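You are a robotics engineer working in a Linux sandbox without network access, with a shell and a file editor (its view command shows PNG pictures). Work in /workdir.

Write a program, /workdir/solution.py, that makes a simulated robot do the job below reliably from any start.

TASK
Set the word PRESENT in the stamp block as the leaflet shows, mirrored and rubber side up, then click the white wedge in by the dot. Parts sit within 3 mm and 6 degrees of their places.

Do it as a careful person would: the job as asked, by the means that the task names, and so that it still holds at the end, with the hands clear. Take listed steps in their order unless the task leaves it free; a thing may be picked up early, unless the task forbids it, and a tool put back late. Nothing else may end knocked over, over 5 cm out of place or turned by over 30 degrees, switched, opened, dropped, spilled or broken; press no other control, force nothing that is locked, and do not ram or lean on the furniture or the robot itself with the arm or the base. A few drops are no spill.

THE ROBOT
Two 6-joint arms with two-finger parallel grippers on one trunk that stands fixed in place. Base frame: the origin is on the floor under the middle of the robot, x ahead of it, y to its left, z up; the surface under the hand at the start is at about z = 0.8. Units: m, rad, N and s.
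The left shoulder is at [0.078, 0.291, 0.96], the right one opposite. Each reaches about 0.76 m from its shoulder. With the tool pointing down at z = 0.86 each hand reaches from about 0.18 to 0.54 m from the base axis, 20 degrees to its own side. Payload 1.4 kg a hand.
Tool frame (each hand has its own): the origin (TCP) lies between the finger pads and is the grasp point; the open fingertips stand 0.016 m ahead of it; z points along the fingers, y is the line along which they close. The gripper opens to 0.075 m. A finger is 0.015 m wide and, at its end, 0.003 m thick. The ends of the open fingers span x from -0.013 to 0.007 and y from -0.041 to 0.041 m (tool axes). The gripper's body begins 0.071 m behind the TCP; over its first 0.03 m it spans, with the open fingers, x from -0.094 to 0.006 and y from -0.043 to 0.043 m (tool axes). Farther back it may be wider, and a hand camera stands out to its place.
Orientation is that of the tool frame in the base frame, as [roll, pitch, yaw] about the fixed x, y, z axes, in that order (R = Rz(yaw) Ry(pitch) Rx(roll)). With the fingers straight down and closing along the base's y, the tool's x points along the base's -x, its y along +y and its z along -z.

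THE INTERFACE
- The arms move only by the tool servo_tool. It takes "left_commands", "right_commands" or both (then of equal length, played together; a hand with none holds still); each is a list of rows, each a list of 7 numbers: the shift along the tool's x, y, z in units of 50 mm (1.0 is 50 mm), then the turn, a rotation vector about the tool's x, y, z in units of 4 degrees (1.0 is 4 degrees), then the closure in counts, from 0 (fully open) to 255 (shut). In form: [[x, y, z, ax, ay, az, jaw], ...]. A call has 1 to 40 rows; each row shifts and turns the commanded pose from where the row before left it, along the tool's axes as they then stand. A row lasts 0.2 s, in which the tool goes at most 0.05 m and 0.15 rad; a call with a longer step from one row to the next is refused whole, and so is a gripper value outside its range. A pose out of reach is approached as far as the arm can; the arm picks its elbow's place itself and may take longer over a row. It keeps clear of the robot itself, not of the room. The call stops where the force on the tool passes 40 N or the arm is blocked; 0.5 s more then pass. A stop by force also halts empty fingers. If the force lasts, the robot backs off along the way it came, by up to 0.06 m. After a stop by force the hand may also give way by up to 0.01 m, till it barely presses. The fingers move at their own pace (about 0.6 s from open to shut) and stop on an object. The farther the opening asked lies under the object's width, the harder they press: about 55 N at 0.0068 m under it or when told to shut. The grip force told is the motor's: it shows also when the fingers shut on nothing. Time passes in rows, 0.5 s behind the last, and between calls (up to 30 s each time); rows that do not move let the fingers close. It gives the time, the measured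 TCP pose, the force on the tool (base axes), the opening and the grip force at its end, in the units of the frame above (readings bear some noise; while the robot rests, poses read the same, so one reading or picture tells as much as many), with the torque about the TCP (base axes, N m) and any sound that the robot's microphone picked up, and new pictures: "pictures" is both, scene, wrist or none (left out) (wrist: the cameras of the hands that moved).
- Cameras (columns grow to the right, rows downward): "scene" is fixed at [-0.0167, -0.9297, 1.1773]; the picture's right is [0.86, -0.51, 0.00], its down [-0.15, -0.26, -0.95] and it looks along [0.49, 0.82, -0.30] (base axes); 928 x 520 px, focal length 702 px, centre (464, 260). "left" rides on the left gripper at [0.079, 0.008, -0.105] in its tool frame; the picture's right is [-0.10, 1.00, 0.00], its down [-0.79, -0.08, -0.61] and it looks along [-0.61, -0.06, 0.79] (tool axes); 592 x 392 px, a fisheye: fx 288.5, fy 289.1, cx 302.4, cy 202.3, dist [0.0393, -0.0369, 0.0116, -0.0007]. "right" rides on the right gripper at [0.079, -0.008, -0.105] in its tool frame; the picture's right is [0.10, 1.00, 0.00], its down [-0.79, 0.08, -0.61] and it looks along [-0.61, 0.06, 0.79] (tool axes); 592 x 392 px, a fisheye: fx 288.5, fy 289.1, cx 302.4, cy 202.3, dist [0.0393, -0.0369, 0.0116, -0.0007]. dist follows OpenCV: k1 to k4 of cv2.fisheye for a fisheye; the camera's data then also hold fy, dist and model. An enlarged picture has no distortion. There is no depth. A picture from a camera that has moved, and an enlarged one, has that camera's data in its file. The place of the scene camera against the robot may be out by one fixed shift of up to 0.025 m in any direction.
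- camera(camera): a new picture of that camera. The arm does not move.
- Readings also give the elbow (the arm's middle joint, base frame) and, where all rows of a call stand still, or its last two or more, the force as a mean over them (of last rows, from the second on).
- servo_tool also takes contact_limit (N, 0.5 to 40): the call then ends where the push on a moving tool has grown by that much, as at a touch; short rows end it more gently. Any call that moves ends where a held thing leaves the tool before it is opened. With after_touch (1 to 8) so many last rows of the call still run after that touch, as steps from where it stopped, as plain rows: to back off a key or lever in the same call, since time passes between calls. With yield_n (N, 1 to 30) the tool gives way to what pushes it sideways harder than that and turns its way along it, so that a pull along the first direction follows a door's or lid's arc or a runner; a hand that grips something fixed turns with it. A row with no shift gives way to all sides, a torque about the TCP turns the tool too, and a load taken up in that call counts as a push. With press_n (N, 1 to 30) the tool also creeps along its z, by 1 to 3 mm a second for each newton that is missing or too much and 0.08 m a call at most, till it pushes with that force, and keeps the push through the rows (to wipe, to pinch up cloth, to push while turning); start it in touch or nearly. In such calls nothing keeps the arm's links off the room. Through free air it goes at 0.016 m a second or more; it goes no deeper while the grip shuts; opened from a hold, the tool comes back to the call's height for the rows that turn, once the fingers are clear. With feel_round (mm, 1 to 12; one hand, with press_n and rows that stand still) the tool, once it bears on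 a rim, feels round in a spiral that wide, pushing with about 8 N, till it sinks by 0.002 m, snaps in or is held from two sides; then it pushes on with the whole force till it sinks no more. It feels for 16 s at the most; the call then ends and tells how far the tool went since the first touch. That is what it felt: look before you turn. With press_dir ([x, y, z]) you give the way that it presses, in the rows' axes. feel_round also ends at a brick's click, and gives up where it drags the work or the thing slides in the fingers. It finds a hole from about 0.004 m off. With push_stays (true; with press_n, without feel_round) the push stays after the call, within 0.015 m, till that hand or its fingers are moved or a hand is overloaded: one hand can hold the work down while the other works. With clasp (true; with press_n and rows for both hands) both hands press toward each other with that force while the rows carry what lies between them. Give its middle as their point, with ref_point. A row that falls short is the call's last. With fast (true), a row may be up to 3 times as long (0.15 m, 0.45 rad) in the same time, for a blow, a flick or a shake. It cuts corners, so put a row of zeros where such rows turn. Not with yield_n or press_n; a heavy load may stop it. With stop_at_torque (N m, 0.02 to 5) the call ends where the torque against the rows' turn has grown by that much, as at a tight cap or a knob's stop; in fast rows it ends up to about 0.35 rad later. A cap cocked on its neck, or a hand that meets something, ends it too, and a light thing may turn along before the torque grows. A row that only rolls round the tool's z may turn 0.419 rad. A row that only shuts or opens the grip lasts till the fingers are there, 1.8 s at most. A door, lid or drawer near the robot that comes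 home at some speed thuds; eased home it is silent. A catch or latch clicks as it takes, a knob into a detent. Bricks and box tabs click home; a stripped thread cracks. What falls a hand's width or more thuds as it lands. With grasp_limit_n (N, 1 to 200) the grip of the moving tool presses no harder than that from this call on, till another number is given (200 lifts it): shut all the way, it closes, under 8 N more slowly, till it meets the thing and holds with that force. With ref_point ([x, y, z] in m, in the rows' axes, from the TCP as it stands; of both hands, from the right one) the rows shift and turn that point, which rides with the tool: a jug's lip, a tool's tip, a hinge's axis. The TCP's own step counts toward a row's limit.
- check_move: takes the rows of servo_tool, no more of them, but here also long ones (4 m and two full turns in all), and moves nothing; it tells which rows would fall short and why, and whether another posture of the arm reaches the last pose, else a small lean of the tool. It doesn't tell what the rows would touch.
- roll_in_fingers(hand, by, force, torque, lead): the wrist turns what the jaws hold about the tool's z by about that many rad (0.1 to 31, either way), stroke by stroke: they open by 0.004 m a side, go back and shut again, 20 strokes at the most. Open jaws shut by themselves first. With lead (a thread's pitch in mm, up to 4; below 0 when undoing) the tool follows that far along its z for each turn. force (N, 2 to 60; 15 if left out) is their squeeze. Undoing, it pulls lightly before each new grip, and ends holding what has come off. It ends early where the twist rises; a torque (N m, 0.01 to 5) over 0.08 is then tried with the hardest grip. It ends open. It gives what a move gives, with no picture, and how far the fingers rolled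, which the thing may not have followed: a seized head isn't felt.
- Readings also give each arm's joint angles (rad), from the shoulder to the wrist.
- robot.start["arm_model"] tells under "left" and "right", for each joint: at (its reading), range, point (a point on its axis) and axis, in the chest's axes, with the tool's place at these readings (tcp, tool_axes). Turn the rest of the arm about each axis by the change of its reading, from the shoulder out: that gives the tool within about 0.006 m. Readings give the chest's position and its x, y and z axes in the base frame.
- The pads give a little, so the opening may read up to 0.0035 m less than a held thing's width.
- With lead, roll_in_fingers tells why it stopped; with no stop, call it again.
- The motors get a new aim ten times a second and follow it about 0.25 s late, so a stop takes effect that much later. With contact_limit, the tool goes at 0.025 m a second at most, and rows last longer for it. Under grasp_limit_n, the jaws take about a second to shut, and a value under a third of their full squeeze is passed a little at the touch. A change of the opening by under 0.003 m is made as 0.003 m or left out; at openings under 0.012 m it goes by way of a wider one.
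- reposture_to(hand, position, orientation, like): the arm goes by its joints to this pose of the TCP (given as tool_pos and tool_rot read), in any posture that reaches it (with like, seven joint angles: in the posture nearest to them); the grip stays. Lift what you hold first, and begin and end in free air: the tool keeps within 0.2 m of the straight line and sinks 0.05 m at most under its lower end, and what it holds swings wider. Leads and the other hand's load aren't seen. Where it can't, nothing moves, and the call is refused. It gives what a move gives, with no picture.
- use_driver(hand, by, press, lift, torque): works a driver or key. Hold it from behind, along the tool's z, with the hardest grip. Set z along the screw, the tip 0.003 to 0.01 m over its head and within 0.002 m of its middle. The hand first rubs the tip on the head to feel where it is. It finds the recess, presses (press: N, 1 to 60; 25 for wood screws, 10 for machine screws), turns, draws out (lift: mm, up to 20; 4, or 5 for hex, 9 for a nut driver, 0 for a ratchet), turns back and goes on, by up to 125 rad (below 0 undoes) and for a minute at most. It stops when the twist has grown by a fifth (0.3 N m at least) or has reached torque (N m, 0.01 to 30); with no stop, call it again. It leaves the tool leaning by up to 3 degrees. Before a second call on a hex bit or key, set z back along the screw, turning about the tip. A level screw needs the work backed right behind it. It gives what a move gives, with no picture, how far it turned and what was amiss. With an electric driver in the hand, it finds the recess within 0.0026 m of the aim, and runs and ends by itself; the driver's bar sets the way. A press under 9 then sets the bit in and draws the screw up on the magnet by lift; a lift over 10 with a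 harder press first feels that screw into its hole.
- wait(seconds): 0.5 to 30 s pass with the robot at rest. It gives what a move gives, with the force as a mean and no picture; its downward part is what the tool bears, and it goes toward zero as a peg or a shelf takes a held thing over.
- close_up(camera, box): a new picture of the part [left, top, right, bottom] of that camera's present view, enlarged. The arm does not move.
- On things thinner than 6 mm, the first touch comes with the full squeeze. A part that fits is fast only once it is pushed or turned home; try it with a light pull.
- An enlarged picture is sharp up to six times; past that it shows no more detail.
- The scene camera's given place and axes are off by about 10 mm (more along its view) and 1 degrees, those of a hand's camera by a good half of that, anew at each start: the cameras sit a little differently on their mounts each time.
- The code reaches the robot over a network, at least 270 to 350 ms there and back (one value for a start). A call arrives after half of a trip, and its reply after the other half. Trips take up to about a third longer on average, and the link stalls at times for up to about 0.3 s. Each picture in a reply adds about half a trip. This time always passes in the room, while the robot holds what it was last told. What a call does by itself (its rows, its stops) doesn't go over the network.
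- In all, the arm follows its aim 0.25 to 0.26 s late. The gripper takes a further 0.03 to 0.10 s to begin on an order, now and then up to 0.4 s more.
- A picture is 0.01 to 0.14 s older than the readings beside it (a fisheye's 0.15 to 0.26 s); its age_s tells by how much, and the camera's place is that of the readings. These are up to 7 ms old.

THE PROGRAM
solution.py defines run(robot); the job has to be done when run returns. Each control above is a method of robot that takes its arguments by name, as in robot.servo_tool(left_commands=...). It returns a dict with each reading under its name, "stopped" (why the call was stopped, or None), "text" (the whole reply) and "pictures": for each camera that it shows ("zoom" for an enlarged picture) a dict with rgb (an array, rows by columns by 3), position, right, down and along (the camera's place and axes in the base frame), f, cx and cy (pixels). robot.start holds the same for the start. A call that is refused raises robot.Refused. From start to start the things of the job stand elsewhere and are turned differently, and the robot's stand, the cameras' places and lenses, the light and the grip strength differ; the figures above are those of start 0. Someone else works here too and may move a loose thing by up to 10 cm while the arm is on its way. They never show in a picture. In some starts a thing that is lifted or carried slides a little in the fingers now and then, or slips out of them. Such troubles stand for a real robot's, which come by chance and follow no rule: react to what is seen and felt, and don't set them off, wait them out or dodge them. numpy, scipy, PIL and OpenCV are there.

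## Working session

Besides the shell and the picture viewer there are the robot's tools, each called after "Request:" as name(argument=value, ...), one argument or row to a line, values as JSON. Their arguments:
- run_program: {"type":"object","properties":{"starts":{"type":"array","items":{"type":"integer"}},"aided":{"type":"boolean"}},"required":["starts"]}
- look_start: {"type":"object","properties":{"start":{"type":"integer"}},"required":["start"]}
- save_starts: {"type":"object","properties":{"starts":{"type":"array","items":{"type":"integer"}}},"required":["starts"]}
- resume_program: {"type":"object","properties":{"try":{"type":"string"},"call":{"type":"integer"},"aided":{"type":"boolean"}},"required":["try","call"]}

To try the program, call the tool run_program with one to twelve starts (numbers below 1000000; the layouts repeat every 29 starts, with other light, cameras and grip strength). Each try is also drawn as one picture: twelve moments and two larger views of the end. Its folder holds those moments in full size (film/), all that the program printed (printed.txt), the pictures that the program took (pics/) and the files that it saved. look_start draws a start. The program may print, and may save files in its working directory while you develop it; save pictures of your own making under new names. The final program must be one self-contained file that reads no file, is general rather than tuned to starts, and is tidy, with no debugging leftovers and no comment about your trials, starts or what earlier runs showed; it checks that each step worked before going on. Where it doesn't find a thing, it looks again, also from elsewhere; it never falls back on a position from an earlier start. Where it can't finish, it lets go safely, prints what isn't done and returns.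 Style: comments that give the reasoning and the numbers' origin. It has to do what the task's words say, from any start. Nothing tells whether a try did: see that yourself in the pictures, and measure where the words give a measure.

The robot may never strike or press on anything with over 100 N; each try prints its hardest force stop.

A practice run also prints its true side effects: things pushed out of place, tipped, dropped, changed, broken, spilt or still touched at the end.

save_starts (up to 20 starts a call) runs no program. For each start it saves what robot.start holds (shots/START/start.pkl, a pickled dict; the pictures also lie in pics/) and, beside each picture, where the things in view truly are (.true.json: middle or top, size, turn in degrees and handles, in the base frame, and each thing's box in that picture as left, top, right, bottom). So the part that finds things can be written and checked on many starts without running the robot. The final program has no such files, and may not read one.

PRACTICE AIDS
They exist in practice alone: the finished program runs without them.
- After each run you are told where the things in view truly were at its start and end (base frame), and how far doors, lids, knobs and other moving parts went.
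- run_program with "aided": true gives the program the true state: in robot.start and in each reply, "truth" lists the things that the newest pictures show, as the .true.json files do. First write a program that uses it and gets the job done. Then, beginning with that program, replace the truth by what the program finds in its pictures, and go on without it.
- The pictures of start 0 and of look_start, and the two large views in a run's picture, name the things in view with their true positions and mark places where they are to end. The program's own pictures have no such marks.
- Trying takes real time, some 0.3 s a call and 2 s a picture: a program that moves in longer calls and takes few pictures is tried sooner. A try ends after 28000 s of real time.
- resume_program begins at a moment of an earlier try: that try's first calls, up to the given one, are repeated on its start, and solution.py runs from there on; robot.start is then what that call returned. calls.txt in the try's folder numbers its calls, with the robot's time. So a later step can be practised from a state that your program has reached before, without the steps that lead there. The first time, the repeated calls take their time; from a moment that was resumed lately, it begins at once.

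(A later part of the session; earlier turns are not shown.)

```bash
cd /workdir; cat src/0_head.py src/1_arm.py src/2_things.py
```

```text
"""Set PRESENT in the stamp block, mirrored and rubber side up, and click the wedge in.

The arms' readings are off by millimetres and degrees, so all fine work is judged in the hand
cameras. Each picture is fitted to the block and its board, which tells where that hand truly is.
Parts are found by colour and outline. A part that lies on its side, or that no hand can bring to
the slot the right way round, is first set down elsewhere on the board and taken anew.

Unless a comment says otherwise, places are in metres in the block's frame: origin in the middle
of its top, x away from the robot, y along the slot away from the dot, z up. A pose is a 4 x 4
matrix, and most helpers also take stacks of them.
"""
from functools import cached_property
from itertools import product

import cv2
import numpy as np
from scipy import sparse
from scipy.spatial import ConvexHull
from scipy.spatial.transform import Rotation

rad = np.radians
norm = np.linalg.norm
UP = np.array([0.0, 0.0, 1.0])


# ---------------------------------------------------------------------------------------------
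# Geometry
# ---------------------------------------------------------------------------------------------

def rot(axis, angle):
    """Rotation about the x, y or z axis (0, 1, 2)."""
    angle = np.asarray(angle, float)
    i, j = (axis + 1) % 3, (axis + 2) % 3
    R = np.zeros(angle.shape + (3, 3))
    R[..., axis, axis] = 1
    R[..., i, i] = R[..., j, j] = np.cos(angle)
    R[..., j, i], R[..., i, j] = np.sin(angle), -np.sin(angle)
    return R


def pose(R=np.eye(3), p=(0, 0, 0)):
    R, p = np.asarray(R, float), np.asarray(p, float)
    T = np.zeros(np.broadcast_shapes(R.shape[:-2], p.shape[:-1]) + (4, 4))
    T[..., :3, :3], T[..., :3, 3], T[..., 3, 3] = R, p, 1
    return T


def inv(T):
    R = np.swapaxes(T[..., :3, :3], -1, -2)
    return pose(R, -(R @ T[..., :3, 3:])[..., 0])


def apply(T, points):
    return np.asarray(points) @ np.swapaxes(T[..., :3, :3], -1, -2) + T[..., None, :3, 3]


def twist(v):
    """The pose of a shift and a rotation vector, given as six numbers."""
    v = np.array(v, float)
    return pose(Rotation.from_rotvec(v[..., 3:]).as_matrix(), v[..., :3])


def untwist(T):
    return np.concatenate([T[..., :3, 3], Rotation.from_matrix(T[..., :3, :3]).as_rotvec()], -1)


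def unit(v):
    return v / (norm(v, axis=-1, keepdims=True) + 1e-12)


def ramp(value, low, high):
    """0 at low, 1 at high."""
    return np.clip((value - low) / (high - low), 0, 1)


def grid(xs, ys, zs):
    return np.stack(np.meshgrid(xs, ys, zs, indexing="ij"), -1).reshape(-1, 3).astype(float)


def rectangle(half_x, half_y, z, x=0.0):
    """Corners of a level rectangle, anticlockwise from above."""
    return np.array([[x + a * half_x, b * half_y, z] for a, b in ((-1, -1), (1, -1), (1, 1), (-1, 1))])


def segment(a, b, step):
    """Evenly spaced points on an edge, each with the edge's direction: rows of six numbers."""
    a, b = np.asarray(a, float), np.asarray(b, float)
    n = max(1, round(norm(b - a) / step))
    return np.hstack([a + (np.arange(n)[:, None] + 0.5) / n * (b - a), np.tile(unit(b - a), (n, 1))])


def outline(corners, step):
    return np.vstack([segment(a, b, step) for a, b in zip(corners, np.roll(corners, -1, 0))])


def solid(corners):
    """The planes (outward normal, offset) that bound the convex hull of the corners."""
    planes = ConvexHull(corners).equations
    return planes[np.unique(planes.round(5) + 0.0, axis=0, return_index=True)[1]]


def hidden(eye, points, solids, skin=-2e-4):
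    """Which points the solids, thickened by skin, hide from the eye (or each from its own eye)."""
    result = np.zeros(len(points), bool)
    for planes in solids:
        a = eye @ planes[:, :3].T + planes[:, 3] - skin
        b = points @ planes[:, :3].T + planes[:, 3] - skin
        t = a / np.where(np.abs(a - b) < 1e-12, -1e-12, a - b)
        result |= np.where(a > b, t, 0).max(1) < np.where(a > b, 1, t).min(1).clip(None, 1)
    return result


def carried(T, solids):
    return [planes @ inv(T) for planes in solids]
# ---------------------------------------------------------------------------------------------
# The arm's kinematics (base frame), from robot.start["arm_model"]
# ---------------------------------------------------------------------------------------------

SIDES = {"left": 1, "right": -1}
# Joints: base, shoulder, elbow, wrist pitch, wrist yaw, roll. The elbow is kept 0.4 rad short of
# straight, where small shifts of the tool would need large turns.
JOINT_LOW = np.array([-2.583, -1.536, 0.4, -1.536, -1.536, -2.059])
JOINT_HIGH = np.array([2.583, 2.059, 3.054, 1.536, 1.536, 2.059])
SHOULDER, UPPER_ARM, FOREARM, WRIST = 0.02, 0.264, (0.245, 0.06), 0.074
FLANGE_TO_TCP = np.array([0.0439, 0, 0.1663])
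FORWARD = rot(1, np.pi / 2)
DOWN = rot(1, np.pi)


def arm_base(side):
    return np.array([0.06, 0.3 * SIDES[side], 0.96])


def links(side, q):
    """The poses behind each of the six joints, and last that of the tool."""
    q = np.asarray(q, float)
    steps = [pose(rot(2, q[..., 0]), arm_base(side)),
             pose(rot(1, q[..., 1]), (SHOULDER, 0, 0)),
             pose(rot(1, q[..., 2] - np.pi / 2), (0, 0, UPPER_ARM)),
             pose(rot(1, q[..., 3]), (FOREARM[0], 0, FOREARM[1])),
             pose(rot(2, q[..., 4]), (WRIST, 0, 0)),
             pose(FORWARD @ rot(2, q[..., 5])),
             pose(p=FLANGE_TO_TCP)]
    chain = steps[:1]
    for step in steps[1:]:
        chain.append(chain[-1] @ step)
    return chain


def fk(side, q):
    return links(side, q)[-1]


def ik(side, T):
    """Joint angles for a tool pose, elbow up. Out of reach, the elbow lies beyond its range."""
    R = T[..., :3, :3]
    wrist = T[..., :3, 3] - R @ FLANGE_TO_TCP - arm_base(side)
    base = np.arctan2(wrist[..., 1], wrist[..., 0])
    along = (rot(2, -base) @ R)[..., 2]
    yaw = np.arcsin(np.clip(along[..., 1], -1, 1))
    pitch = np.arctan2(-along[..., 2], along[..., 0])
    out = np.hypot(wrist[..., 0], wrist[..., 1]) - SHOULDER - WRIST * np.cos(pitch)
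    high = wrist[..., 2] + WRIST * np.sin(pitch)
    span = np.hypot(out, high)
    cosine = (UPPER_ARM ** 2 + span ** 2 - np.hypot(*FOREARM) ** 2) / (2 * UPPER_ARM * span)
    upper = np.arctan2(high, out) + np.arccos(np.clip(cosine, -1, 1))
    fore = (np.arctan2(FOREARM[1], FOREARM[0])
            - np.arctan2(high - UPPER_ARM * np.sin(upper), out - UPPER_ARM * np.cos(upper)))
    rest = np.swapaxes(rot(2, base) @ rot(1, pitch) @ rot(2, yaw) @ FORWARD, -1, -2) @ R
    return np.stack([base, np.pi / 2 - upper, np.where(np.abs(cosine) < 1, fore + upper, 0),
                     pitch - fore, yaw, np.arctan2(rest[..., 1, 0], rest[..., 0, 0])], -1)


def joint_room(q):
    """How far the tightest joint is from its limit."""
    return np.minimum(q - JOINT_LOW, JOINT_HIGH - q).min(-1)


def attitude(yaw, tilt):
    """Fingers down, turned by yaw and leaning by tilt toward the camera's side (degrees)."""
    return rot(2, rad(yaw)) @ rot(1, -rad(tilt)) @ DOWN


def nominal_mount(side):
    """The hand camera in the tool frame, as the robot's description gives it."""
    s = SIDES[side]
    right, along = np.array([-0.0976 * s, 0.9952, 0]), np.array([-0.6092, -0.0597 * s, 0.7908])
    R = Rotation.from_matrix(np.c_[right, np.cross(along, right), along]).as_matrix()
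    return pose(R, (0.0792, 0.0078 * s, -0.1047))
# ---------------------------------------------------------------------------------------------
# The things, as measured in close-ups
# ---------------------------------------------------------------------------------------------

BLOCK_X, BLOCK_Y = 0.025, 0.0875                  # half sizes
SLOT_X, SLOT_Y, SLOT_Z = 0.0116, 0.0686, -0.009   # half sizes, and the floor
BOARD_MID, BOARD_X, BOARD_Y, BOARD_Z = -0.03, 0.105, 0.23, -0.024
TABLE_Z = -0.033
DOT_Y, DOT_RADIUS = -0.078, 0.0052
CLEAT_X, CLEAT_Y, CLEAT_Z = 0.033, 0.096, -0.016  # the cleats round the block's corners
PART_Y = 0.011                                    # every part is 22 mm across the slot

# Colour as hue (degrees) and saturation in the plane of View.chroma.
COLOURS = {"orange": (62, 1.36), "blue": (250, 0.82), "red": (31, 1.17), "green": (137, 0.74),
           "yellow": (80, 1.42), "teal": (202, 0.69), "pink": (11, 0.69), "purple": (316, 0.51)}
BOARD_CHROMA = np.array([0.095, 0.247])

# The rubber letters seen from above, hence mirrored: loops of x, y in tenths of a millimetre.
GLYPHS = {
    "T": ["-67,85 67,85 67,55 17,55 17,-85 -17,-85 -17,55 -67,55"],
    "N": ["-84,85 -48,85 -48,-25 54,85 84,85 84,-85 48,-85 48,25 -54,-85 -84,-85"],
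    "E": ["-56,85 59,85 59,-85 -59,-85 -59,-55 18,-55 18,-15 -54,-15 -54,15 18,15 18,55 -56,55"],
    "S": ["-9,86 -32,80 -46,71 -46,34 -21,50 -6,55 12,51 17,41 10,29 -26,7 -45,-10 -54,-38 -48,-59 "
          "-34,-75 -18,-83 4,-86 30,-80 52,-66 52,-24 31,-43 8,-54 -10,-51 -17,-38 -10,-25 28,-1 "
          "45,14 54,40 50,58 34,76 16,83"],
    "R": ["72,85 4,85 -13,78 -26,67 -35,51 -36,26 -31,11 -14,-6 -74,-85 -30,-85 6,-34 20,-21 36,-19 "
          "36,-85 72,-85", "36,53 36,16 20,16 6,22 1,34 5,46 18,53"],
    "P": ["62,85 -8,85 -27,82 -43,75 -55,63 -63,45 -62,17 -54,2 -41,-9 -22,-15 24,-18 24,-85 62,-85",
          "22,52 22,16 -7,16 -17,20 -23,33 -18,47 -4,52"],
    "L": ["14,85 47,85 47,-85 -48,-85 -48,-53 14,-53"],
    "A": ["-10,85 10,85 78,-85 46,-85 27,-41 -27,-41 -46,-85 -78,-85", "0,32 13,-6 -13,-6"],
}

# The leaflet's order, from the slot's far end to the dot: letter, colour, width.
WORD = [("T", "orange", 0.018), ("N", "blue", 0.021), ("E", "red", 0.016), ("S", "green", 0.015),
        ("E", "red", 0.016), ("R", "yellow", 0.019), ("P", "teal", 0.017), ("wedge", None, 0.014)]
SPARES = [("L", "pink", 0.014), ("A", "purple", 0.020)]


def ground(points):
    """Height of the table, the board, the cleats or the block under the points."""
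    x, y = np.abs(points[..., 0]), np.abs(points[..., 1])
    z = np.where((np.abs(points[..., 0] - BOARD_MID) < BOARD_X) & (y < BOARD_Y), BOARD_Z, TABLE_Z)
    z = np.where((x < CLEAT_X) & (y < CLEAT_Y) & (y > SLOT_Y) & (x > 0.008), CLEAT_Z, z)
    z = np.where((x < BLOCK_X) & (y < BLOCK_Y), 0.0, z)
    # The slot counts as a little larger, or a part seen slightly off in it would be put on its rim.
    return np.where((x < SLOT_X + 0.0012) & (y < SLOT_Y + 0.002), SLOT_Z, z)


class Fixture:
    """The edges of the block and its board, against which every picture is placed."""

    def __init__(self):
        turn = np.arange(16) * np.pi / 8
        dot = np.c_[DOT_RADIUS * np.cos(turn), DOT_Y + DOT_RADIUS * np.sin(turn), np.full(16, 0.0008)]
        groups = {"rim": outline(rectangle(BLOCK_X, BLOCK_Y, 0), 0.003),
                  "foot": outline(rectangle(BLOCK_X, BLOCK_Y, BOARD_Z + 0.001), 0.004),
                  "slot": outline(rectangle(SLOT_X, SLOT_Y, 0), 0.003),
                  "floor": outline(rectangle(SLOT_X, SLOT_Y, SLOT_Z), 0.005),
                  "dot": outline(dot, 0.01),
                  "board": outline(rectangle(BOARD_X, BOARD_Y, BOARD_Z, BOARD_MID), 0.008),
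                  "board foot": outline(rectangle(BOARD_X, BOARD_Y, TABLE_Z + 0.0018, BOARD_MID), 0.012)}
        self.edges = np.vstack(list(groups.values()))
        self.names = np.concatenate([[name] * len(edges) for name, edges in groups.items()])
        self.short = np.abs(self.edges[:, 3]) > 0.5             # those across the slot
        self.solids = [solid(grid((BOARD_MID - BOARD_X, BOARD_MID + BOARD_X), (-BOARD_Y, BOARD_Y),
                                  (TABLE_Z, BOARD_Z)))]
        for s in (1, -1):
            self.solids += [solid(grid((s * SLOT_X, s * BLOCK_X), (-BLOCK_Y, BLOCK_Y), (BOARD_Z, 0))),
                            solid(grid((-BLOCK_X, BLOCK_X), (s * SLOT_Y, s * BLOCK_Y), (BOARD_Z, 0)))]
            self.solids += [solid(grid((s * 0.008, s * CLEAT_X), (t * SLOT_Y, t * CLEAT_Y), (BOARD_Z, CLEAT_Z)))
                            for t in (1, -1)]


FIXTURE = Fixture()
BODY, OUTSIDE, PLATE, RUBBER = range(4)           # what a spot of a picture may show
CORNER, PLATE_FOOT, LETTER_FOOT, LETTER_TOP = range(4)             # kinds of edges
BODY_TOP, PLATE_TOP = 0.0088, 0.0105              # of a stamp, from its middle


class Part:
    """A stamp or the wedge. Its frame: x along its width, y up the letter, z to the rubber side."""

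    def __init__(self, name, colour, width):
        self.name, self.colour = name, colour
        self.pose = None                          # where it was last seen; None once it is lifted
        self.lost = True                          # it is neither there nor in a hand
        self.detail = 0                           # pixels to the millimetre in the picture that gave the pose
        self.seated = False
        self.tried = []                           # hands and tool orientations that failed to take it
        self.sought = []                          # from where it has been looked for
        self.symmetric = name in ("N", "wedge")   # alike after a half turn about z
        a, b = width / 2, PART_Y
        if colour:    # a body with a chamfered foot, then a pale plate, then the rubber letter
            c, top, taper, inset = 0.012, BODY_TOP, 0.0012, 0.0012
        else:         # the wedge tapers on all sides toward its foot
            c, top, taper, inset = 0.01025, 0.01025, 0.0045, 0.003
        self.half = np.array([a, b, c])
        rings = [rectangle(a - inset, b - inset, -c), rectangle(a, b, taper - c), rectangle(a, b, top)]
        plate = [rectangle(a - 0.001, b - 0.001, z) for z in (BODY_TOP, PLATE_TOP)] * bool(colour)
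        self.pieces = [solid(np.vstack(piece)) for piece in (rings, plate) if piece]
        self.solid = solid(np.vstack(rings + plate))
        loops = [np.array([pair.split(",") for pair in loop.split()], np.float32) * 1e-4
                 for loop in GLYPHS.get(name, [])]

        # Points on its edges, each with its kind and the normals of the two faces that meet there.
        edges = [outline(ring, 0.002) for ring in rings]
        edges += [segment(p, q, 0.002) for low, high in zip(rings, rings[1:]) for p, q in zip(low, high)]
        edges, body = np.vstack(edges), self.pieces[0]
        self.skin = np.vstack([edges[:, :3], rectangle(a * 0.6, b * 0.7, c)])
        groups = [(edges, CORNER, body[np.argsort(-(edges[:, :3] @ body[:, :3].T + body[:, 3]))[:, :2], :3])]
        raised = [(ring, PLATE_FOOT) for ring in plate[:1]]
        for k, loop in enumerate(loops):          # anticlockwise, but a hole clockwise
            loop = loop if (cv2.contourArea(loop * 1e3, True) > 0) == (k == 0) else loop[::-1]
            raised += [(np.c_[loop, np.full(len(loop), z)], kind) for z, kind in ((PLATE_TOP, LETTER_FOOT), (c, LETTER_TOP))]
        for ring, kind in raised:
            edges = outline(ring, 0.002)
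            groups.append((edges, kind, np.stack(np.broadcast_arrays(np.cross(edges[:, 3:], UP), UP), 1)))
        self.edges = np.vstack([edges for edges, _, _ in groups])
        self.kinds = np.concatenate([[kind] * len(edges) for edges, kind, _ in groups])
        self.faces = np.vstack([faces for _, _, faces in groups])

        # Spots on its faces: place, normal and what they show.
        spread = np.linspace(-0.75, 0.75, 4)
        heights = (top + taper - c) / 2 + spread * (top - taper + c) / 2
        spots = [(grid(spread * (a - inset), spread * (b - inset), [-c]), -UP, BODY)]
        for s in (1, -1):
            spots += [(grid([s * a], spread * b, heights), (s, 0, 0), BODY),
                      (grid(spread * a, [s * b], heights), (0, s, 0), BODY)]
            if colour:
                spots += [(grid([s * (a - 0.001)], spread * b, [0.0098]), (s, 0, 0), PLATE),
                          (grid(spread * a, [s * (b - 0.001)], [0.0098]), (0, s, 0), PLATE)]
        if not colour:
            spots.append((grid(spread * a, spread * b, [top]), UP, BODY))
        if loops:
            points = grid(np.linspace(0.0018 - a, a - 0.0018, 9), np.linspace(0.0018 - b, b - 0.0018, 12), [0])
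            inside = np.array([[cv2.pointPolygonTest(loop * 1e3, (x * 1e3, y * 1e3), True) for loop in loops]
                               for x, y, _ in points])             # in mm
            inside = (inside * ([1] + [-1] * (len(loops) - 1))).min(1)
            spots += [(points[inside > 0.3] + c * UP, UP, RUBBER), (points[inside < -0.5] + 0.011 * UP, UP, PLATE)]
        self.spots = np.vstack([points for points, _, _ in spots])
        self.normals = np.vstack([np.tile(normal, (len(points), 1)) for points, normal, _ in spots])
        self.shows = np.concatenate([[shows] * len(points) for points, _, shows in spots])

    @property
    def on_block(self):
        return self.pose is not None and not self.lost and ground(self.pose[:3, 3]) > CLEAT_Z

    def settled(self, T):
        """The pose raised or lowered until the part rests on what is under it."""
        points = apply(T, self.skin * 0.999)
        T = T.copy()
        T[..., 2, 3] += (ground(points) - points[..., 2]).max(-1)
        return T


def finger_solids(opening):
    """The gripper as far as it shows in its own camera (tool frame)."""
    # Sections of a finger: z, front x, back x, thickness.
    sections = [(0.016, 0.006, -0.006, 0.003), (-0.012, 0.007, -0.027, 0.008), (-0.062, 0.008, -0.07, 0.027)]
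    solids = [solid(grid((-0.094, 0.008), (-0.06, 0.06), (-0.1, -0.058)))]
    for s, pair in product((1, -1), zip(sections, sections[1:])):
        solids.append(solid([[x, s * y, z] for z, front, back, thick in pair for x in (front, back)
                             for y in (opening / 2, opening / 2 + thick)]))
    return solids
```

```bash
cd /workdir; cat src/3_view.py src/4_find.py
```

```text
# ---------------------------------------------------------------------------------------------
# Pictures
# ---------------------------------------------------------------------------------------------

NUDGES = twist(np.eye(6) * 1e-5)


def sample(image, pixels):
    """The image between its pixels, at places given in an array of any shape."""
    flat = np.asarray(pixels, np.float32).reshape(-1, 2)
    sheet = np.resize(flat, (len(flat) // 1024 + 1, 1024, 2))      # remap wants a 2-D table
    values = cv2.remap(image, sheet, None, cv2.INTER_LINEAR, borderMode=cv2.BORDER_REPLICATE)
    channels = image.shape[2:]
    return values.reshape((-1,) + channels)[:len(flat)].reshape(pixels.shape[:-1] + channels)


def blur(image, sigma):
    return cv2.GaussianBlur(image, (0, 0), sigma)


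class View:
    """A picture of a hand camera, with the camera's pose and the fingers that stand in it."""

    def __init__(self, picture, camera_pose, fingers):
        self.rgb = picture["rgb"].astype(np.float32)
        self.focal = np.array([picture["f"], picture.get("fy", picture["f"])])
        self.centre = np.array([picture["cx"], picture["cy"]])
        self.dist = picture["dist"] if picture.get("model") == "fisheye" else None
        self.pose = camera_pose
        self.fingers = fingers                    # solids in the camera's frame
        self.placed = False                       # whether the block and board in it bear that pose out
        self.board_colour = np.array([160.0, 145.0, 118.0])        # until balance() has measured it

    @property
    def eye(self):
        return self.pose[:3, 3]

    @cached_property
    def tone(self):
        """The root of the brightness, in which the grain is about as strong in shade as in light."""
        return np.sqrt(blur(self.rgb, max(0.6, self.focal[0] / 1100)) + 4)

    @cached_property
    def grain(self):
        """The steepness of the tone where the picture shows no edge."""
        return np.median(norm(self.tone[2::3, ::3] - self.tone[:-2:3, ::3], axis=-1)) / 2 + 0.004

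    def bend(self, angle):
        """The distance from the picture's centre, in focal lengths, of a ray at this angle."""
        if self.dist is None:
            return np.tan(np.minimum(angle, 1.5))
        return angle * (1 + angle ** 2 * np.polyval(self.dist[::-1], angle ** 2))

    def pixels(self, points):
        local = (points - self.eye) @ self.pose[:3, :3]
        off_axis = np.hypot(local[..., :1], local[..., 1:2]) + 1e-12
        return local[..., :2] / off_axis * self.bend(np.arctan2(off_axis, local[..., 2:])) * self.focal + self.centre

    def sees(self, points, solids=()):
        """Which points lie in the picture, behind neither the fingers nor the given solids."""
        pixels = self.pixels(points)
        ok = ((pixels > 4) & (pixels < np.array(self.rgb.shape[1::-1]) - 5)).all(-1)
        if self.dist is not None:
            ok &= norm(pixels - self.centre, axis=-1) < 296         # the fisheye's corners are black
        ok &= ~hidden(self.eye, points, carried(self.pose, self.fingers), skin=0.002)
        return ok & ~hidden(self.eye, points, solids)

    def scale(self, point):
        """Pixels to the millimetre at that point."""
        return self.focal[0] / norm(point - self.eye) / 1000

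    def balance(self):
        """Measures the board's colour, against which all others are judged."""
        points = grid(np.linspace(-0.13, 0.07, 21), np.linspace(-0.22, 0.22, 45), [BOARD_Z])
        points = points[self.sees(points, FIXTURE.solids)]
        if len(points) > 20:
            self.board_colour = np.median(sample(self.rgb, self.pixels(points)), 0)

    def chroma(self, rgb):
        """Log ratios red/green and yellow/blue, zero on grey, and log brightness against the board."""
        logs = np.log((rgb + 6) / (self.board_colour + 6))
        return logs @ np.array([[1, 0.5], [-1, 0.5], [0, -1]]) + BOARD_CHROMA, logs.mean(-1)

    def likeness(self, rgb, colour):
        """How far each pixel looks like a part's body, like anything else, like plate, like rubber."""
        chroma, brightness = self.chroma(rgb)
        saturation = norm(chroma, axis=-1)
        if colour is None:
            # The wedge is paler than the board, though its shaded sides take on the board's tint.
            body = np.maximum(ramp(saturation, 0.22, 0.14), ramp(saturation, 0.45, 0.35) * ramp(brightness, -0.15, -0.3))
            body *= ramp(brightness, -1.3, -0.9)
        else:
            hue, full = COLOURS[colour]
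            along = chroma @ [np.cos(rad(hue)), np.sin(rad(hue))]
            across = np.abs(chroma @ [-np.sin(rad(hue)), np.cos(rad(hue))])
            body = ramp(along / full, 0.4, 0.65) * ramp(across, 0.26, 0.14)
        dull = ramp(saturation, 0.6, 0.4)
        return np.stack([body, 1 - body, dull * ramp(brightness, -0.9, -0.4), dull * ramp(brightness, -0.5, -0.9)])

    def edge_normals(self, T, edges):
        """Where the edges of a thing at pose T show, and the picture's direction across them."""
        pixels = self.pixels(apply(T, edges[:, :3]))
        along = unit(self.pixels(apply(T, edges[:, :3] + 1e-4 * edges[:, 3:])) - pixels)
        return pixels, along[:, ::-1] * [1, -1]

    def edge_slopes(self, T, edges, pixels, normals):
        """How those edges move across themselves as the thing shifts and turns in its own frame."""
        return np.einsum("kij,ij->ik", self.pixels(apply(T @ NUDGES, edges[:, :3])) - pixels, normals) * 1e5


def profiles(image, pixels, normals, offsets, length=1.5):
    """The image along each normal, averaged over a short piece of the edge."""
    along = normals[:, ::-1] * [1, -1]
    places = pixels[:, None] + normals[:, None] * offsets[:, None]
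    return np.mean([sample(image, places + along[:, None] * t) for t in np.linspace(-length, length, 5)], 0)


def nearest_peak(response, offsets, spread):
    """Place and height of each row's strongest peak, near ones being preferred."""
    rows = np.arange(len(response))
    before, middle, after = response[:, :-2], response[:, 1:-1], response[:, 2:]
    peaks = np.where((middle >= before) & (middle >= after), middle, 0)
    k = (peaks * np.exp(-0.5 * (offsets[1:-1] / spread) ** 2)).argmax(1)
    a, b, c = before[rows, k], middle[rows, k], after[rows, k]
    between = np.clip(0.5 * (a - c) / np.minimum(a - 2 * b + c, -1e-9), -0.5, 0.5)
    return offsets[k + 1] + between * (offsets[1] - offsets[0]), peaks[rows, k]


def find_edges(view, pixels, normals, reach, length=1.5):
    """The offset (pixels) and steepness (tone to the pixel) of the edge within reach of each place."""
    step = max(0.5, reach / 12)
    offsets = np.arange(-np.ceil(reach / step) - 2, np.ceil(reach / step) + 3) * step
    tones = profiles(view.tone, pixels, normals, offsets, length)
    return nearest_peak(norm(tones[:, 2:] - tones[:, :-2], axis=-1) / (2 * step), offsets[1:-1], 0.7 * reach)


def robust_step(slopes, offsets, weights, scale, prior, pull):
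    """Least squares that drop offsets far beyond scale; prior (information) draws the step to pull."""
    step = np.zeros(len(prior))
    for slack in (4, 2, 1, 1, 1):
        w = weights / (1 + ((offsets - slopes @ step) / (scale * slack)) ** 2) ** 2 / scale ** 2
        information = slopes.T @ (slopes * w[:, None]) + prior
        step = np.linalg.solve(information, slopes.T @ (w * offsets) + prior @ pull)
    return step, information


def firmness(spread, axes=np.eye(3)):
    """The information of a shift and a turn that are known to these spreads along the given axes."""
    both = np.kron(np.eye(2), axes)
    return both @ np.diag(1 / np.asarray(spread) ** 2) @ both.T
# ---------------------------------------------------------------------------------------------
# Finding a part's pose
# ---------------------------------------------------------------------------------------------

def resting_turns(leaning):
    """Orientations 15 degrees apart: flat on each face and, if leaning, also resting on an edge."""
    tilts = rad(np.arange(0, 360, 15 if leaning else 90))
    turns = np.concatenate([rot(0, tilts), rot(1, tilts), rot(1, np.pi / 2) @ rot(2, tilts)])
    turns = turns[np.unique(turns[:, 2].round(3) + 0.0, axis=0, return_index=True)[1]]
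    return (rot(2, rad(np.arange(0, 360, 15)))[:, None] @ turns).reshape(-1, 3, 3)


def lean(T):
    """The angle by which a part is off resting flat on a face."""
    return np.arccos(np.abs(T[..., 2, :3]).max(-1).clip(0, 1))


def flattened(T, up=UP):
    """The pose turned the shortest way until a face looks straight up."""
    along = up @ T[:3, :3]
    axis = np.abs(along).argmax()
    about = unit(np.cross(T[:3, axis] * np.sign(along[axis]), up))
    turn = Rotation.from_rotvec(about * np.arccos(min(1, abs(along[axis])))).as_matrix()
    return pose(turn @ T[:3, :3], T[:3, 3])


def by_a_step(point, radius):
    """Whether a part within radius (mm) of the point could lean on a step of the ground."""
    span = np.linspace(-1, 1, 5) * (radius + 14) / 1000
    return np.ptp(ground(point + grid(span, span, [0]))) > 0


def facing(part, eyes):
    """For eyes in the part's frame: which edges show, which of them border it, and how squarely
    each spot is seen."""
    turned = np.einsum("...ei,efi->...ef", unit(eyes[..., None, :] - part.edges[:, :3]), part.faces) > 0.05
    one, both = turned[..., 0] != turned[..., 1], turned.all(-1)
    shown = np.select([part.kinds == CORNER, part.kinds == LETTER_TOP], [one | both, one & turned[..., 1]], both)
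    square = np.einsum("...si,si->...s", unit(eyes[..., None, :] - part.spots), part.normals).clip(0)
    return shown, one & (part.kinds == CORNER), square


def feature_maps(view, part, axes, distance, half, solids):
    """A square of the picture, as a camera with these axes would show it at a pixel to the
    millimetre: four maps of likeness, then eight of straight sharp edges, one for each direction."""
    span = (np.arange(6 * half + 3) - 3 * half - 1) / 3000          # worked out three times finer
    points = view.eye + np.stack(np.broadcast_arrays(span, span[:, None], distance), -1) @ axes.T
    pixels = view.pixels(points)
    tone = sample(view.tone, pixels)
    size = (2 * half + 1,) * 2
    maps = [cv2.resize(m, size, interpolation=cv2.INTER_AREA) for m in view.likeness(tone ** 2 - 4, part.colour)]
    dx, dy = (cv2.Sobel(tone, -1, *order, scale=1 / 8) for order in ((1, 0), (0, 1)))
    for angle in np.arange(8) * np.pi / 8:
        c, s = np.cos(angle), np.sin(angle)
        y, x = np.mgrid[-6:7, -6:7]
        line = np.exp(-0.5 * ((x * c + y * s) / 0.6) ** 2 - 0.5 * ((y * c - x * s) / 3) ** 2)
        line = (line / line.sum()).astype(np.float32)
        across = norm(cv2.filter2D(dy * np.float32(c) - dx * np.float32(s), -1, line.T[::-1]), axis=-1)
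        along = cv2.filter2D(norm(dx * np.float32(c) + dy * np.float32(s), axis=-1), -1, line.T[::-1])
        sharp = (across - blur(across, 4)).clip(0)                  # leaves out soft shadows
        maps.append(blur(cv2.dilate(sharp / (sharp + along + 0.02), np.ones((3, 3))), 1.5)[1::3, 1::3])
    maps = np.array(maps, np.float32)
    seen = view.sees(points[1::3, 1::3].reshape(-1, 3), solids).reshape(size)
    return np.where(seen, maps, np.float32([0.5] * 4 + [0.2] * 8)[:, None, None])


def rough_poses(view, part, turns, near, radius, solids=()):
    """Slides the part in each orientation over the picture as a template, within radius (mm) of a
    point. Gives each one's best score and pose; how far off it is, this cannot tell."""
    ahead = unit(near - view.eye)
    right = unit(np.cross(ahead, view.pose[:3, 1]))
    axes, distance = np.c_[right, np.cross(ahead, right), ahead], norm(near - view.eye)
    half = radius + 24                             # no part reaches 24 mm from its middle
    maps = feature_maps(view, part, axes, distance, half, solids)

    def project(points):
        local = points @ np.swapaxes(turns, 1, 2) @ axes
        return local[..., :2] * 1000 * distance / (distance + local[..., 2:])

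    shown, border, square = facing(part, (view.eye - near) @ turns)
    places = project(part.edges[:, :3])
    along = project(part.edges[:, :3] + 1e-4 * part.edges[:, 3:]) - places
    direction = np.round(np.arctan2(along[..., 1], along[..., 0]) * 8 / np.pi).astype(int) % 8
    length = shown * norm(along, axis=-1)
    terms = [(places, 4 + direction, length / length.sum(1, keepdims=True)),
             (project(part.spots), part.shows, square / square.sum(1, keepdims=True) * (1 if part.colour else 0.3))]
    if part.colour:
        terms.append((places + 2 * unit(places), OUTSIDE, 0.6 * border / border.sum(1, keepdims=True)))
    side = 2 * half + 1
    cells = np.hstack([(kind * side + half + at[..., 1].round()) * side + half + at[..., 0].round()
                       for at, kind, _ in terms]).astype(int)
    weights = np.hstack([weight for _, _, weight in terms])
    rows, columns = np.nonzero(weights)
    used, which = np.unique(cells[rows, columns], return_inverse=True)
    templates = sparse.csr_matrix((weights[rows, columns].astype(np.float32), (rows, which)))
    shifts = np.array([s for s in product(range(-radius, radius + 1), repeat=2) if np.hypot(*s) <= radius])
    scores = templates @ maps.ravel()[used[:, None] + shifts @ [1, side]]
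    rays = np.c_[shifts[scores.argmax(1)] / 1000, np.full(len(turns), distance)] @ axes.T
    return scores.max(1), pose(turns, view.eye + rays)


def difference(part, A, B):
    """How far the part's corners lie apart between two poses."""
    corners = grid((-1, 1), (-1, 1), (-1, 1)) * part.half
    twins = [corners, corners * [-1, -1, 1]][:1 + part.symmetric]
    return min(norm(apply(A, corners) - apply(B, twin), axis=-1).max() for twin in twins)


def ranked(entries):
    """Tuples that begin with a score, the highest first."""
    return sorted(entries, key=lambda entry: -entry[0])


def distinct(part, found):
    """Pairs of score and pose, the best first, without those that nearly repeat a better one."""
    kept = []
    for score, T in ranked(found):
        if all(difference(part, T, other) > 0.005 for _, other in kept):
            kept.append((score, T))
    return kept


def shown_edges(view, part, T, solids):
    """The indices of the part's edge points that the view shows, and which of them border it."""
    eye = apply(inv(T), [view.eye])[0]
    shown, border, _ = facing(part, eye)
    shown &= ~hidden(eye, part.edges[:, :3], part.pieces)
    shown[shown] = view.sees(apply(T, part.edges[shown, :3]), solids)
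    return np.flatnonzero(shown), border[shown]


def match_edges(view, part, T, solids, reach):
    """Looks within reach (mm) of each shown edge point for an edge with the right colours on its
    two sides. Gives the points, the offsets (mm), their slopes, how clear each find is and how much
    it counts."""
    shown, border = shown_edges(view, part, T, solids)
    edges, kinds, (wall, floor) = part.edges[shown], part.kinds[shown], np.swapaxes(part.faces[shown], 0, 1)
    scale = view.scale(T[:3, 3])
    pixels, normals = view.edge_normals(T, edges)
    # The normals are to point away from the body's colour, or away from the dark letter.
    inward = np.where((kinds == PLATE_FOOT)[:, None], wall - floor, np.where((kinds == LETTER_FOOT)[:, None], floor - wall, -wall - floor))
    normals *= -np.sign(((view.pixels(apply(T, edges[:, :3] + 1e-4 * inward)) - pixels) * normals).sum(1))[:, None]

    width = (0.55 if part.colour else 1.1) * scale                 # pixels; the wedge's edges are faint but long
    reach, beside = max(1.5, reach * scale), max(1.5, width)
    step = max(0.5, reach / 14)
    side = int(np.ceil(beside / step))
    count = int(np.ceil(reach / step)) + 1
    offsets = np.arange(-count - side, count + side + 1) * step
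    tones = profiles(view.tone, pixels, normals, offsets, 1.1 * width)
    slope = norm(np.gradient(tones, step, axis=1), axis=-1)
    steepness = slope[:, side:-side]
    body, light = view.likeness(tones ** 2 - 4, part.colour)[BODY], np.log(tones.mean(-1))
    inner, outer = body[:, :-2 * side], body[:, 2 * side:]
    crease, letter = ((kinds == CORNER) & ~border)[:, None], (kinds >= LETTER_FOOT)[:, None]
    if part.colour:
        right = np.where(crease, inner * outer, inner * (1 - 0.85 * outer))
        right = np.where(letter, (1 - inner) * ramp(light[:, 2 * side:] - light[:, :-2 * side], 0, 0.12), right)
        worth = np.where(crease[:, 0], 0.4, 1)     # light may fall alike on the two faces of a crease
    else:
        # The white wedge takes on the tints round it, and the paper is white too. But its edges
        # are sharp, which shadows and the marks on the paper are not.
        right = 0.6 + 0.4 * np.where(crease, np.maximum(inner, outer), inner * (1 - 0.5 * outer))
        steepness = (steepness - 0.65 * (slope[:, :-2 * side] + slope[:, 2 * side:])).clip(0)
        # The crease of a face seen edge-on would only count that face's outline twice.
        sight = unit(apply(inv(T), [view.eye]) - edges[:, :3])
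        worth = np.where(crease[:, 0], 0.8 * ramp(np.minimum((sight * wall).sum(1), (sight * floor).sum(1)), 0.08, 0.25), 1)
    offset, _ = nearest_peak(steepness * (0.03 + right), offsets[side:-side], 0.7 * reach)
    at = np.arange(len(offset)), np.round(offset / step).astype(int).clip(-count, count) + count
    clarity = ramp(steepness[at] / view.grain, 1.5, 5) * ramp(right[at], 0.05, 0.5)
    slopes = view.edge_slopes(T, edges, pixels, normals)
    return apply(T, edges[:, :3]), offset / scale, slopes / scale, clarity, worth * min(1, scale / 3)


def fit_part(view, part, T, rule, prior, solids, reaches=(2.5, 1.5, 1.0, 0.7)):
    """The pose near T whose edges fit the picture, drawn by prior to the pose that rule(T) gives."""
    for reach in reaches:
        _, offsets, slopes, clarity, worth = match_edges(view, part, T, solids, reach)
        R, aim = T[:3, :3], rule(T)
        slopes = (slopes.reshape(-1, 2, 3) @ R.T).reshape(-1, 6)
        pull = untwist(pose(aim[:3, :3] @ R.T, aim[:3, 3] - T[:3, 3]))
        step, _ = robust_step(slopes, offsets, 0.3 * clarity * worth, reach / 3, prior, pull)
        T = pose(twist(step)[:3, :3] @ R, T[:3, 3] + step[:3])
    return T


def fit_resting(view, part, T, solids):
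    """Refines the pose of a part that lies on the ground, flat or leaning as it is in T."""
    if lean(T) > 0.05:
        T = fit_part(view, part, T, part.settled, firmness((0.01, 0.01, 0.002, 0.2, 0.2, 0.3)), solids)
    if lean(T) <= 0.05:
        T = fit_part(view, part, T, lambda A: part.settled(flattened(A)),
                     firmness((0.01, 0.01, 0.0005, 0.01, 0.01, 0.3)), solids)
    return T


def count_edges(view, part, T, solids):
    """How many of the part's edge points the picture shows just where this pose has them, how
    many it plainly lacks, and how many are in view. Along the ground, edges may fade in the shade."""
    points, offsets, _, clarity, worth = match_edges(view, part, T, solids, 1.0)
    offsets = np.abs(offsets) * min(1, view.scale(T[:3, 3]) / 2)
    near = ramp(offsets, 0.6, 0.25) if part.colour else ramp(offsets, 0.45, 0.15)
    raised = points[:, 2] > apply(T, part.skin)[:, 2].min() + 0.0012
    return clarity * near @ worth, (1 - clarity) * raised @ worth, worth.sum()


def edge_share(view, part, T, solids):
    found, _, total = count_edges(view, part, T, solids)
    return found / (total + 8)                     # a few points alone prove little


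def face_share(view, part, T, solids):
    """The share of a stamp's faces that show in their colours, which have to end at its outline."""
    _, border, weights = facing(part, apply(inv(T), [view.eye])[0])
    rim = apply(T, part.edges[border, :3])
    ahead, outward = unit(T[:3, 3] - view.eye), rim - T[:3, 3]
    points = np.vstack([apply(T, part.spots), rim + 0.0015 * unit(outward - np.outer(outward @ ahead, ahead))])
    shows, weights = np.r_[part.shows, np.full(len(rim), OUTSIDE)], np.r_[weights, np.full(len(rim), 0.5)]
    right = view.likeness(sample(view.rgb, view.pixels(points)), part.colour)[shows, np.arange(len(points))]
    weights *= view.sees(points, solids) * min(1, view.scale(T[:3, 3]) / 3)
    return right @ weights / (weights.sum() + 4)


def merit(view, part, T, solids):
    """One score for a resting pose. Leaning is less likely than lying flat."""
    if part.colour:                                # faces count only as far as edges bear them out
        edges = edge_share(view, part, T, solids)
        score = (edges + min(face_share(view, part, T, solids), edges + 0.25)) / 2
    else:
        # The wedge's box fits either way round, and by shares it would do as well to leave the taper
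        # unexplained. Hence a sum, scaled so that its top's 36 points alone come to 0.6. A wide
        # picture is too coarse for lacking edges to tell anything.
        found, lacking, _ = count_edges(view, part, T, solids)
        score = 0.34 + (found - lacking * ramp(view.scale(T[:3, 3]), 2, 4)) / 140
    return score - 0.03 * (lean(T) > 0.1)


def locate(view, part, near, radius, solids):
    """Resting poses within radius (mm) of a point, as pairs of score and pose, the best first."""
    def refined(T):
        T = fit_resting(view, part, T, solids)
        return merit(view, part, T, solids), T

    leaning, eye = by_a_step(near, radius), view.eye
    scores, poses = rough_poses(view, part, resting_turns(leaning), near, radius)
    starts = []
    for T in poses[np.argsort(0.02 * (lean(poses) > 0.1) - scores)[:400]]:
        ray = T[:3, 3] - eye
        for _ in range(3):                         # along the line of sight, onto what it rests on
            T[:3, 3] = eye + ray * (part.settled(T)[2, 3] - eye[2]) / ray[2]
        if all(difference(part, T, other) > 0.005 for other in starts):
            starts.append(T)
            if len(starts) == (16 if leaning else 7):
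                break
    found = ranked(map(refined, starts))
    # The same box may also lie the other way round.
    return distinct(part, found + [refined(found[0][1] @ pose(rot(axis, np.pi))) for axis in range(3)])


def locate_held(view, part, tool, held, solids):
    """How well a held part's edges fit and its pose in the tool frame, given where it was before."""
    def refine(start, spread, reaches):
        T = fit_part(view, part, start, lambda _: start, firmness(spread, tool[:3, :3]), solids, reaches)
        return edge_share(view, part, T, solids), inv(tool) @ T

    before = tool @ held
    stayed = refine(before, (0.0005, 0.0005, 0.0005, 0.01, 0.015, 0.01), (1.2, 0.7, 0.7))
    # Between flat pads it can only slide along them and turn about the line of closing.
    play = 0.02 if np.abs(held[1, :3]).max() > 0.97 else 0.15
    turns = (tool @ pose(rot(1, rad(np.arange(-60, 61, 6)))) @ held)[:, :3, :3]
    scores, poses = rough_poses(view, part, turns, before[:3, 3], 10, solids)
    starts = [before, *poses[np.argsort(-scores)[:4]]]
    if stayed[0] < 0.7:                            # the block's colour can mislead the template
        aside = unit(np.cross(tool[:3, 1], view.eye - before[:3, 3]))
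        starts += [pose(turns[k], before[:3, 3] + shift * aside) for k in (6, 8, 10, 12, 14) for shift in (-0.004, 0, 0.004)]
    slid = [refine(T, (0.003, 0.001, 0.003, play, 0.1, play), (2, 1.5, 1, 0.7, 0.7)) for T in starts]
    # In the shadow over the slot a false pose can gain a tenth, the more the farther it may go;
    # a true slip gains far more.
    gains = [score - stayed[0] - 0.08 - 10 * difference(part, now, held) for score, now in slid]
    return slid[np.argmax(gains)] if max(gains) > 0 else stayed


def locate_near(view, part, T, solids):
    """Score and pose of a part that still lies as in T, but may seem shifted by the arm's error.
    It is not put back on the ground: from a flat angle that would magnify the error."""
    shifted = rough_poses(view, part, T[None, :3, :3], T[:3, 3], 8, solids)[1][0]
    prior = firmness((0.0015, 0.0015, 0.0015, 0.02, 0.02, 0.08))
    poses = [fit_part(view, part, start, lambda _: start, prior, solids) for start in (T, shifted)]
    return ranked((merit(view, part, A, solids), A) for A in poses)[0]
```

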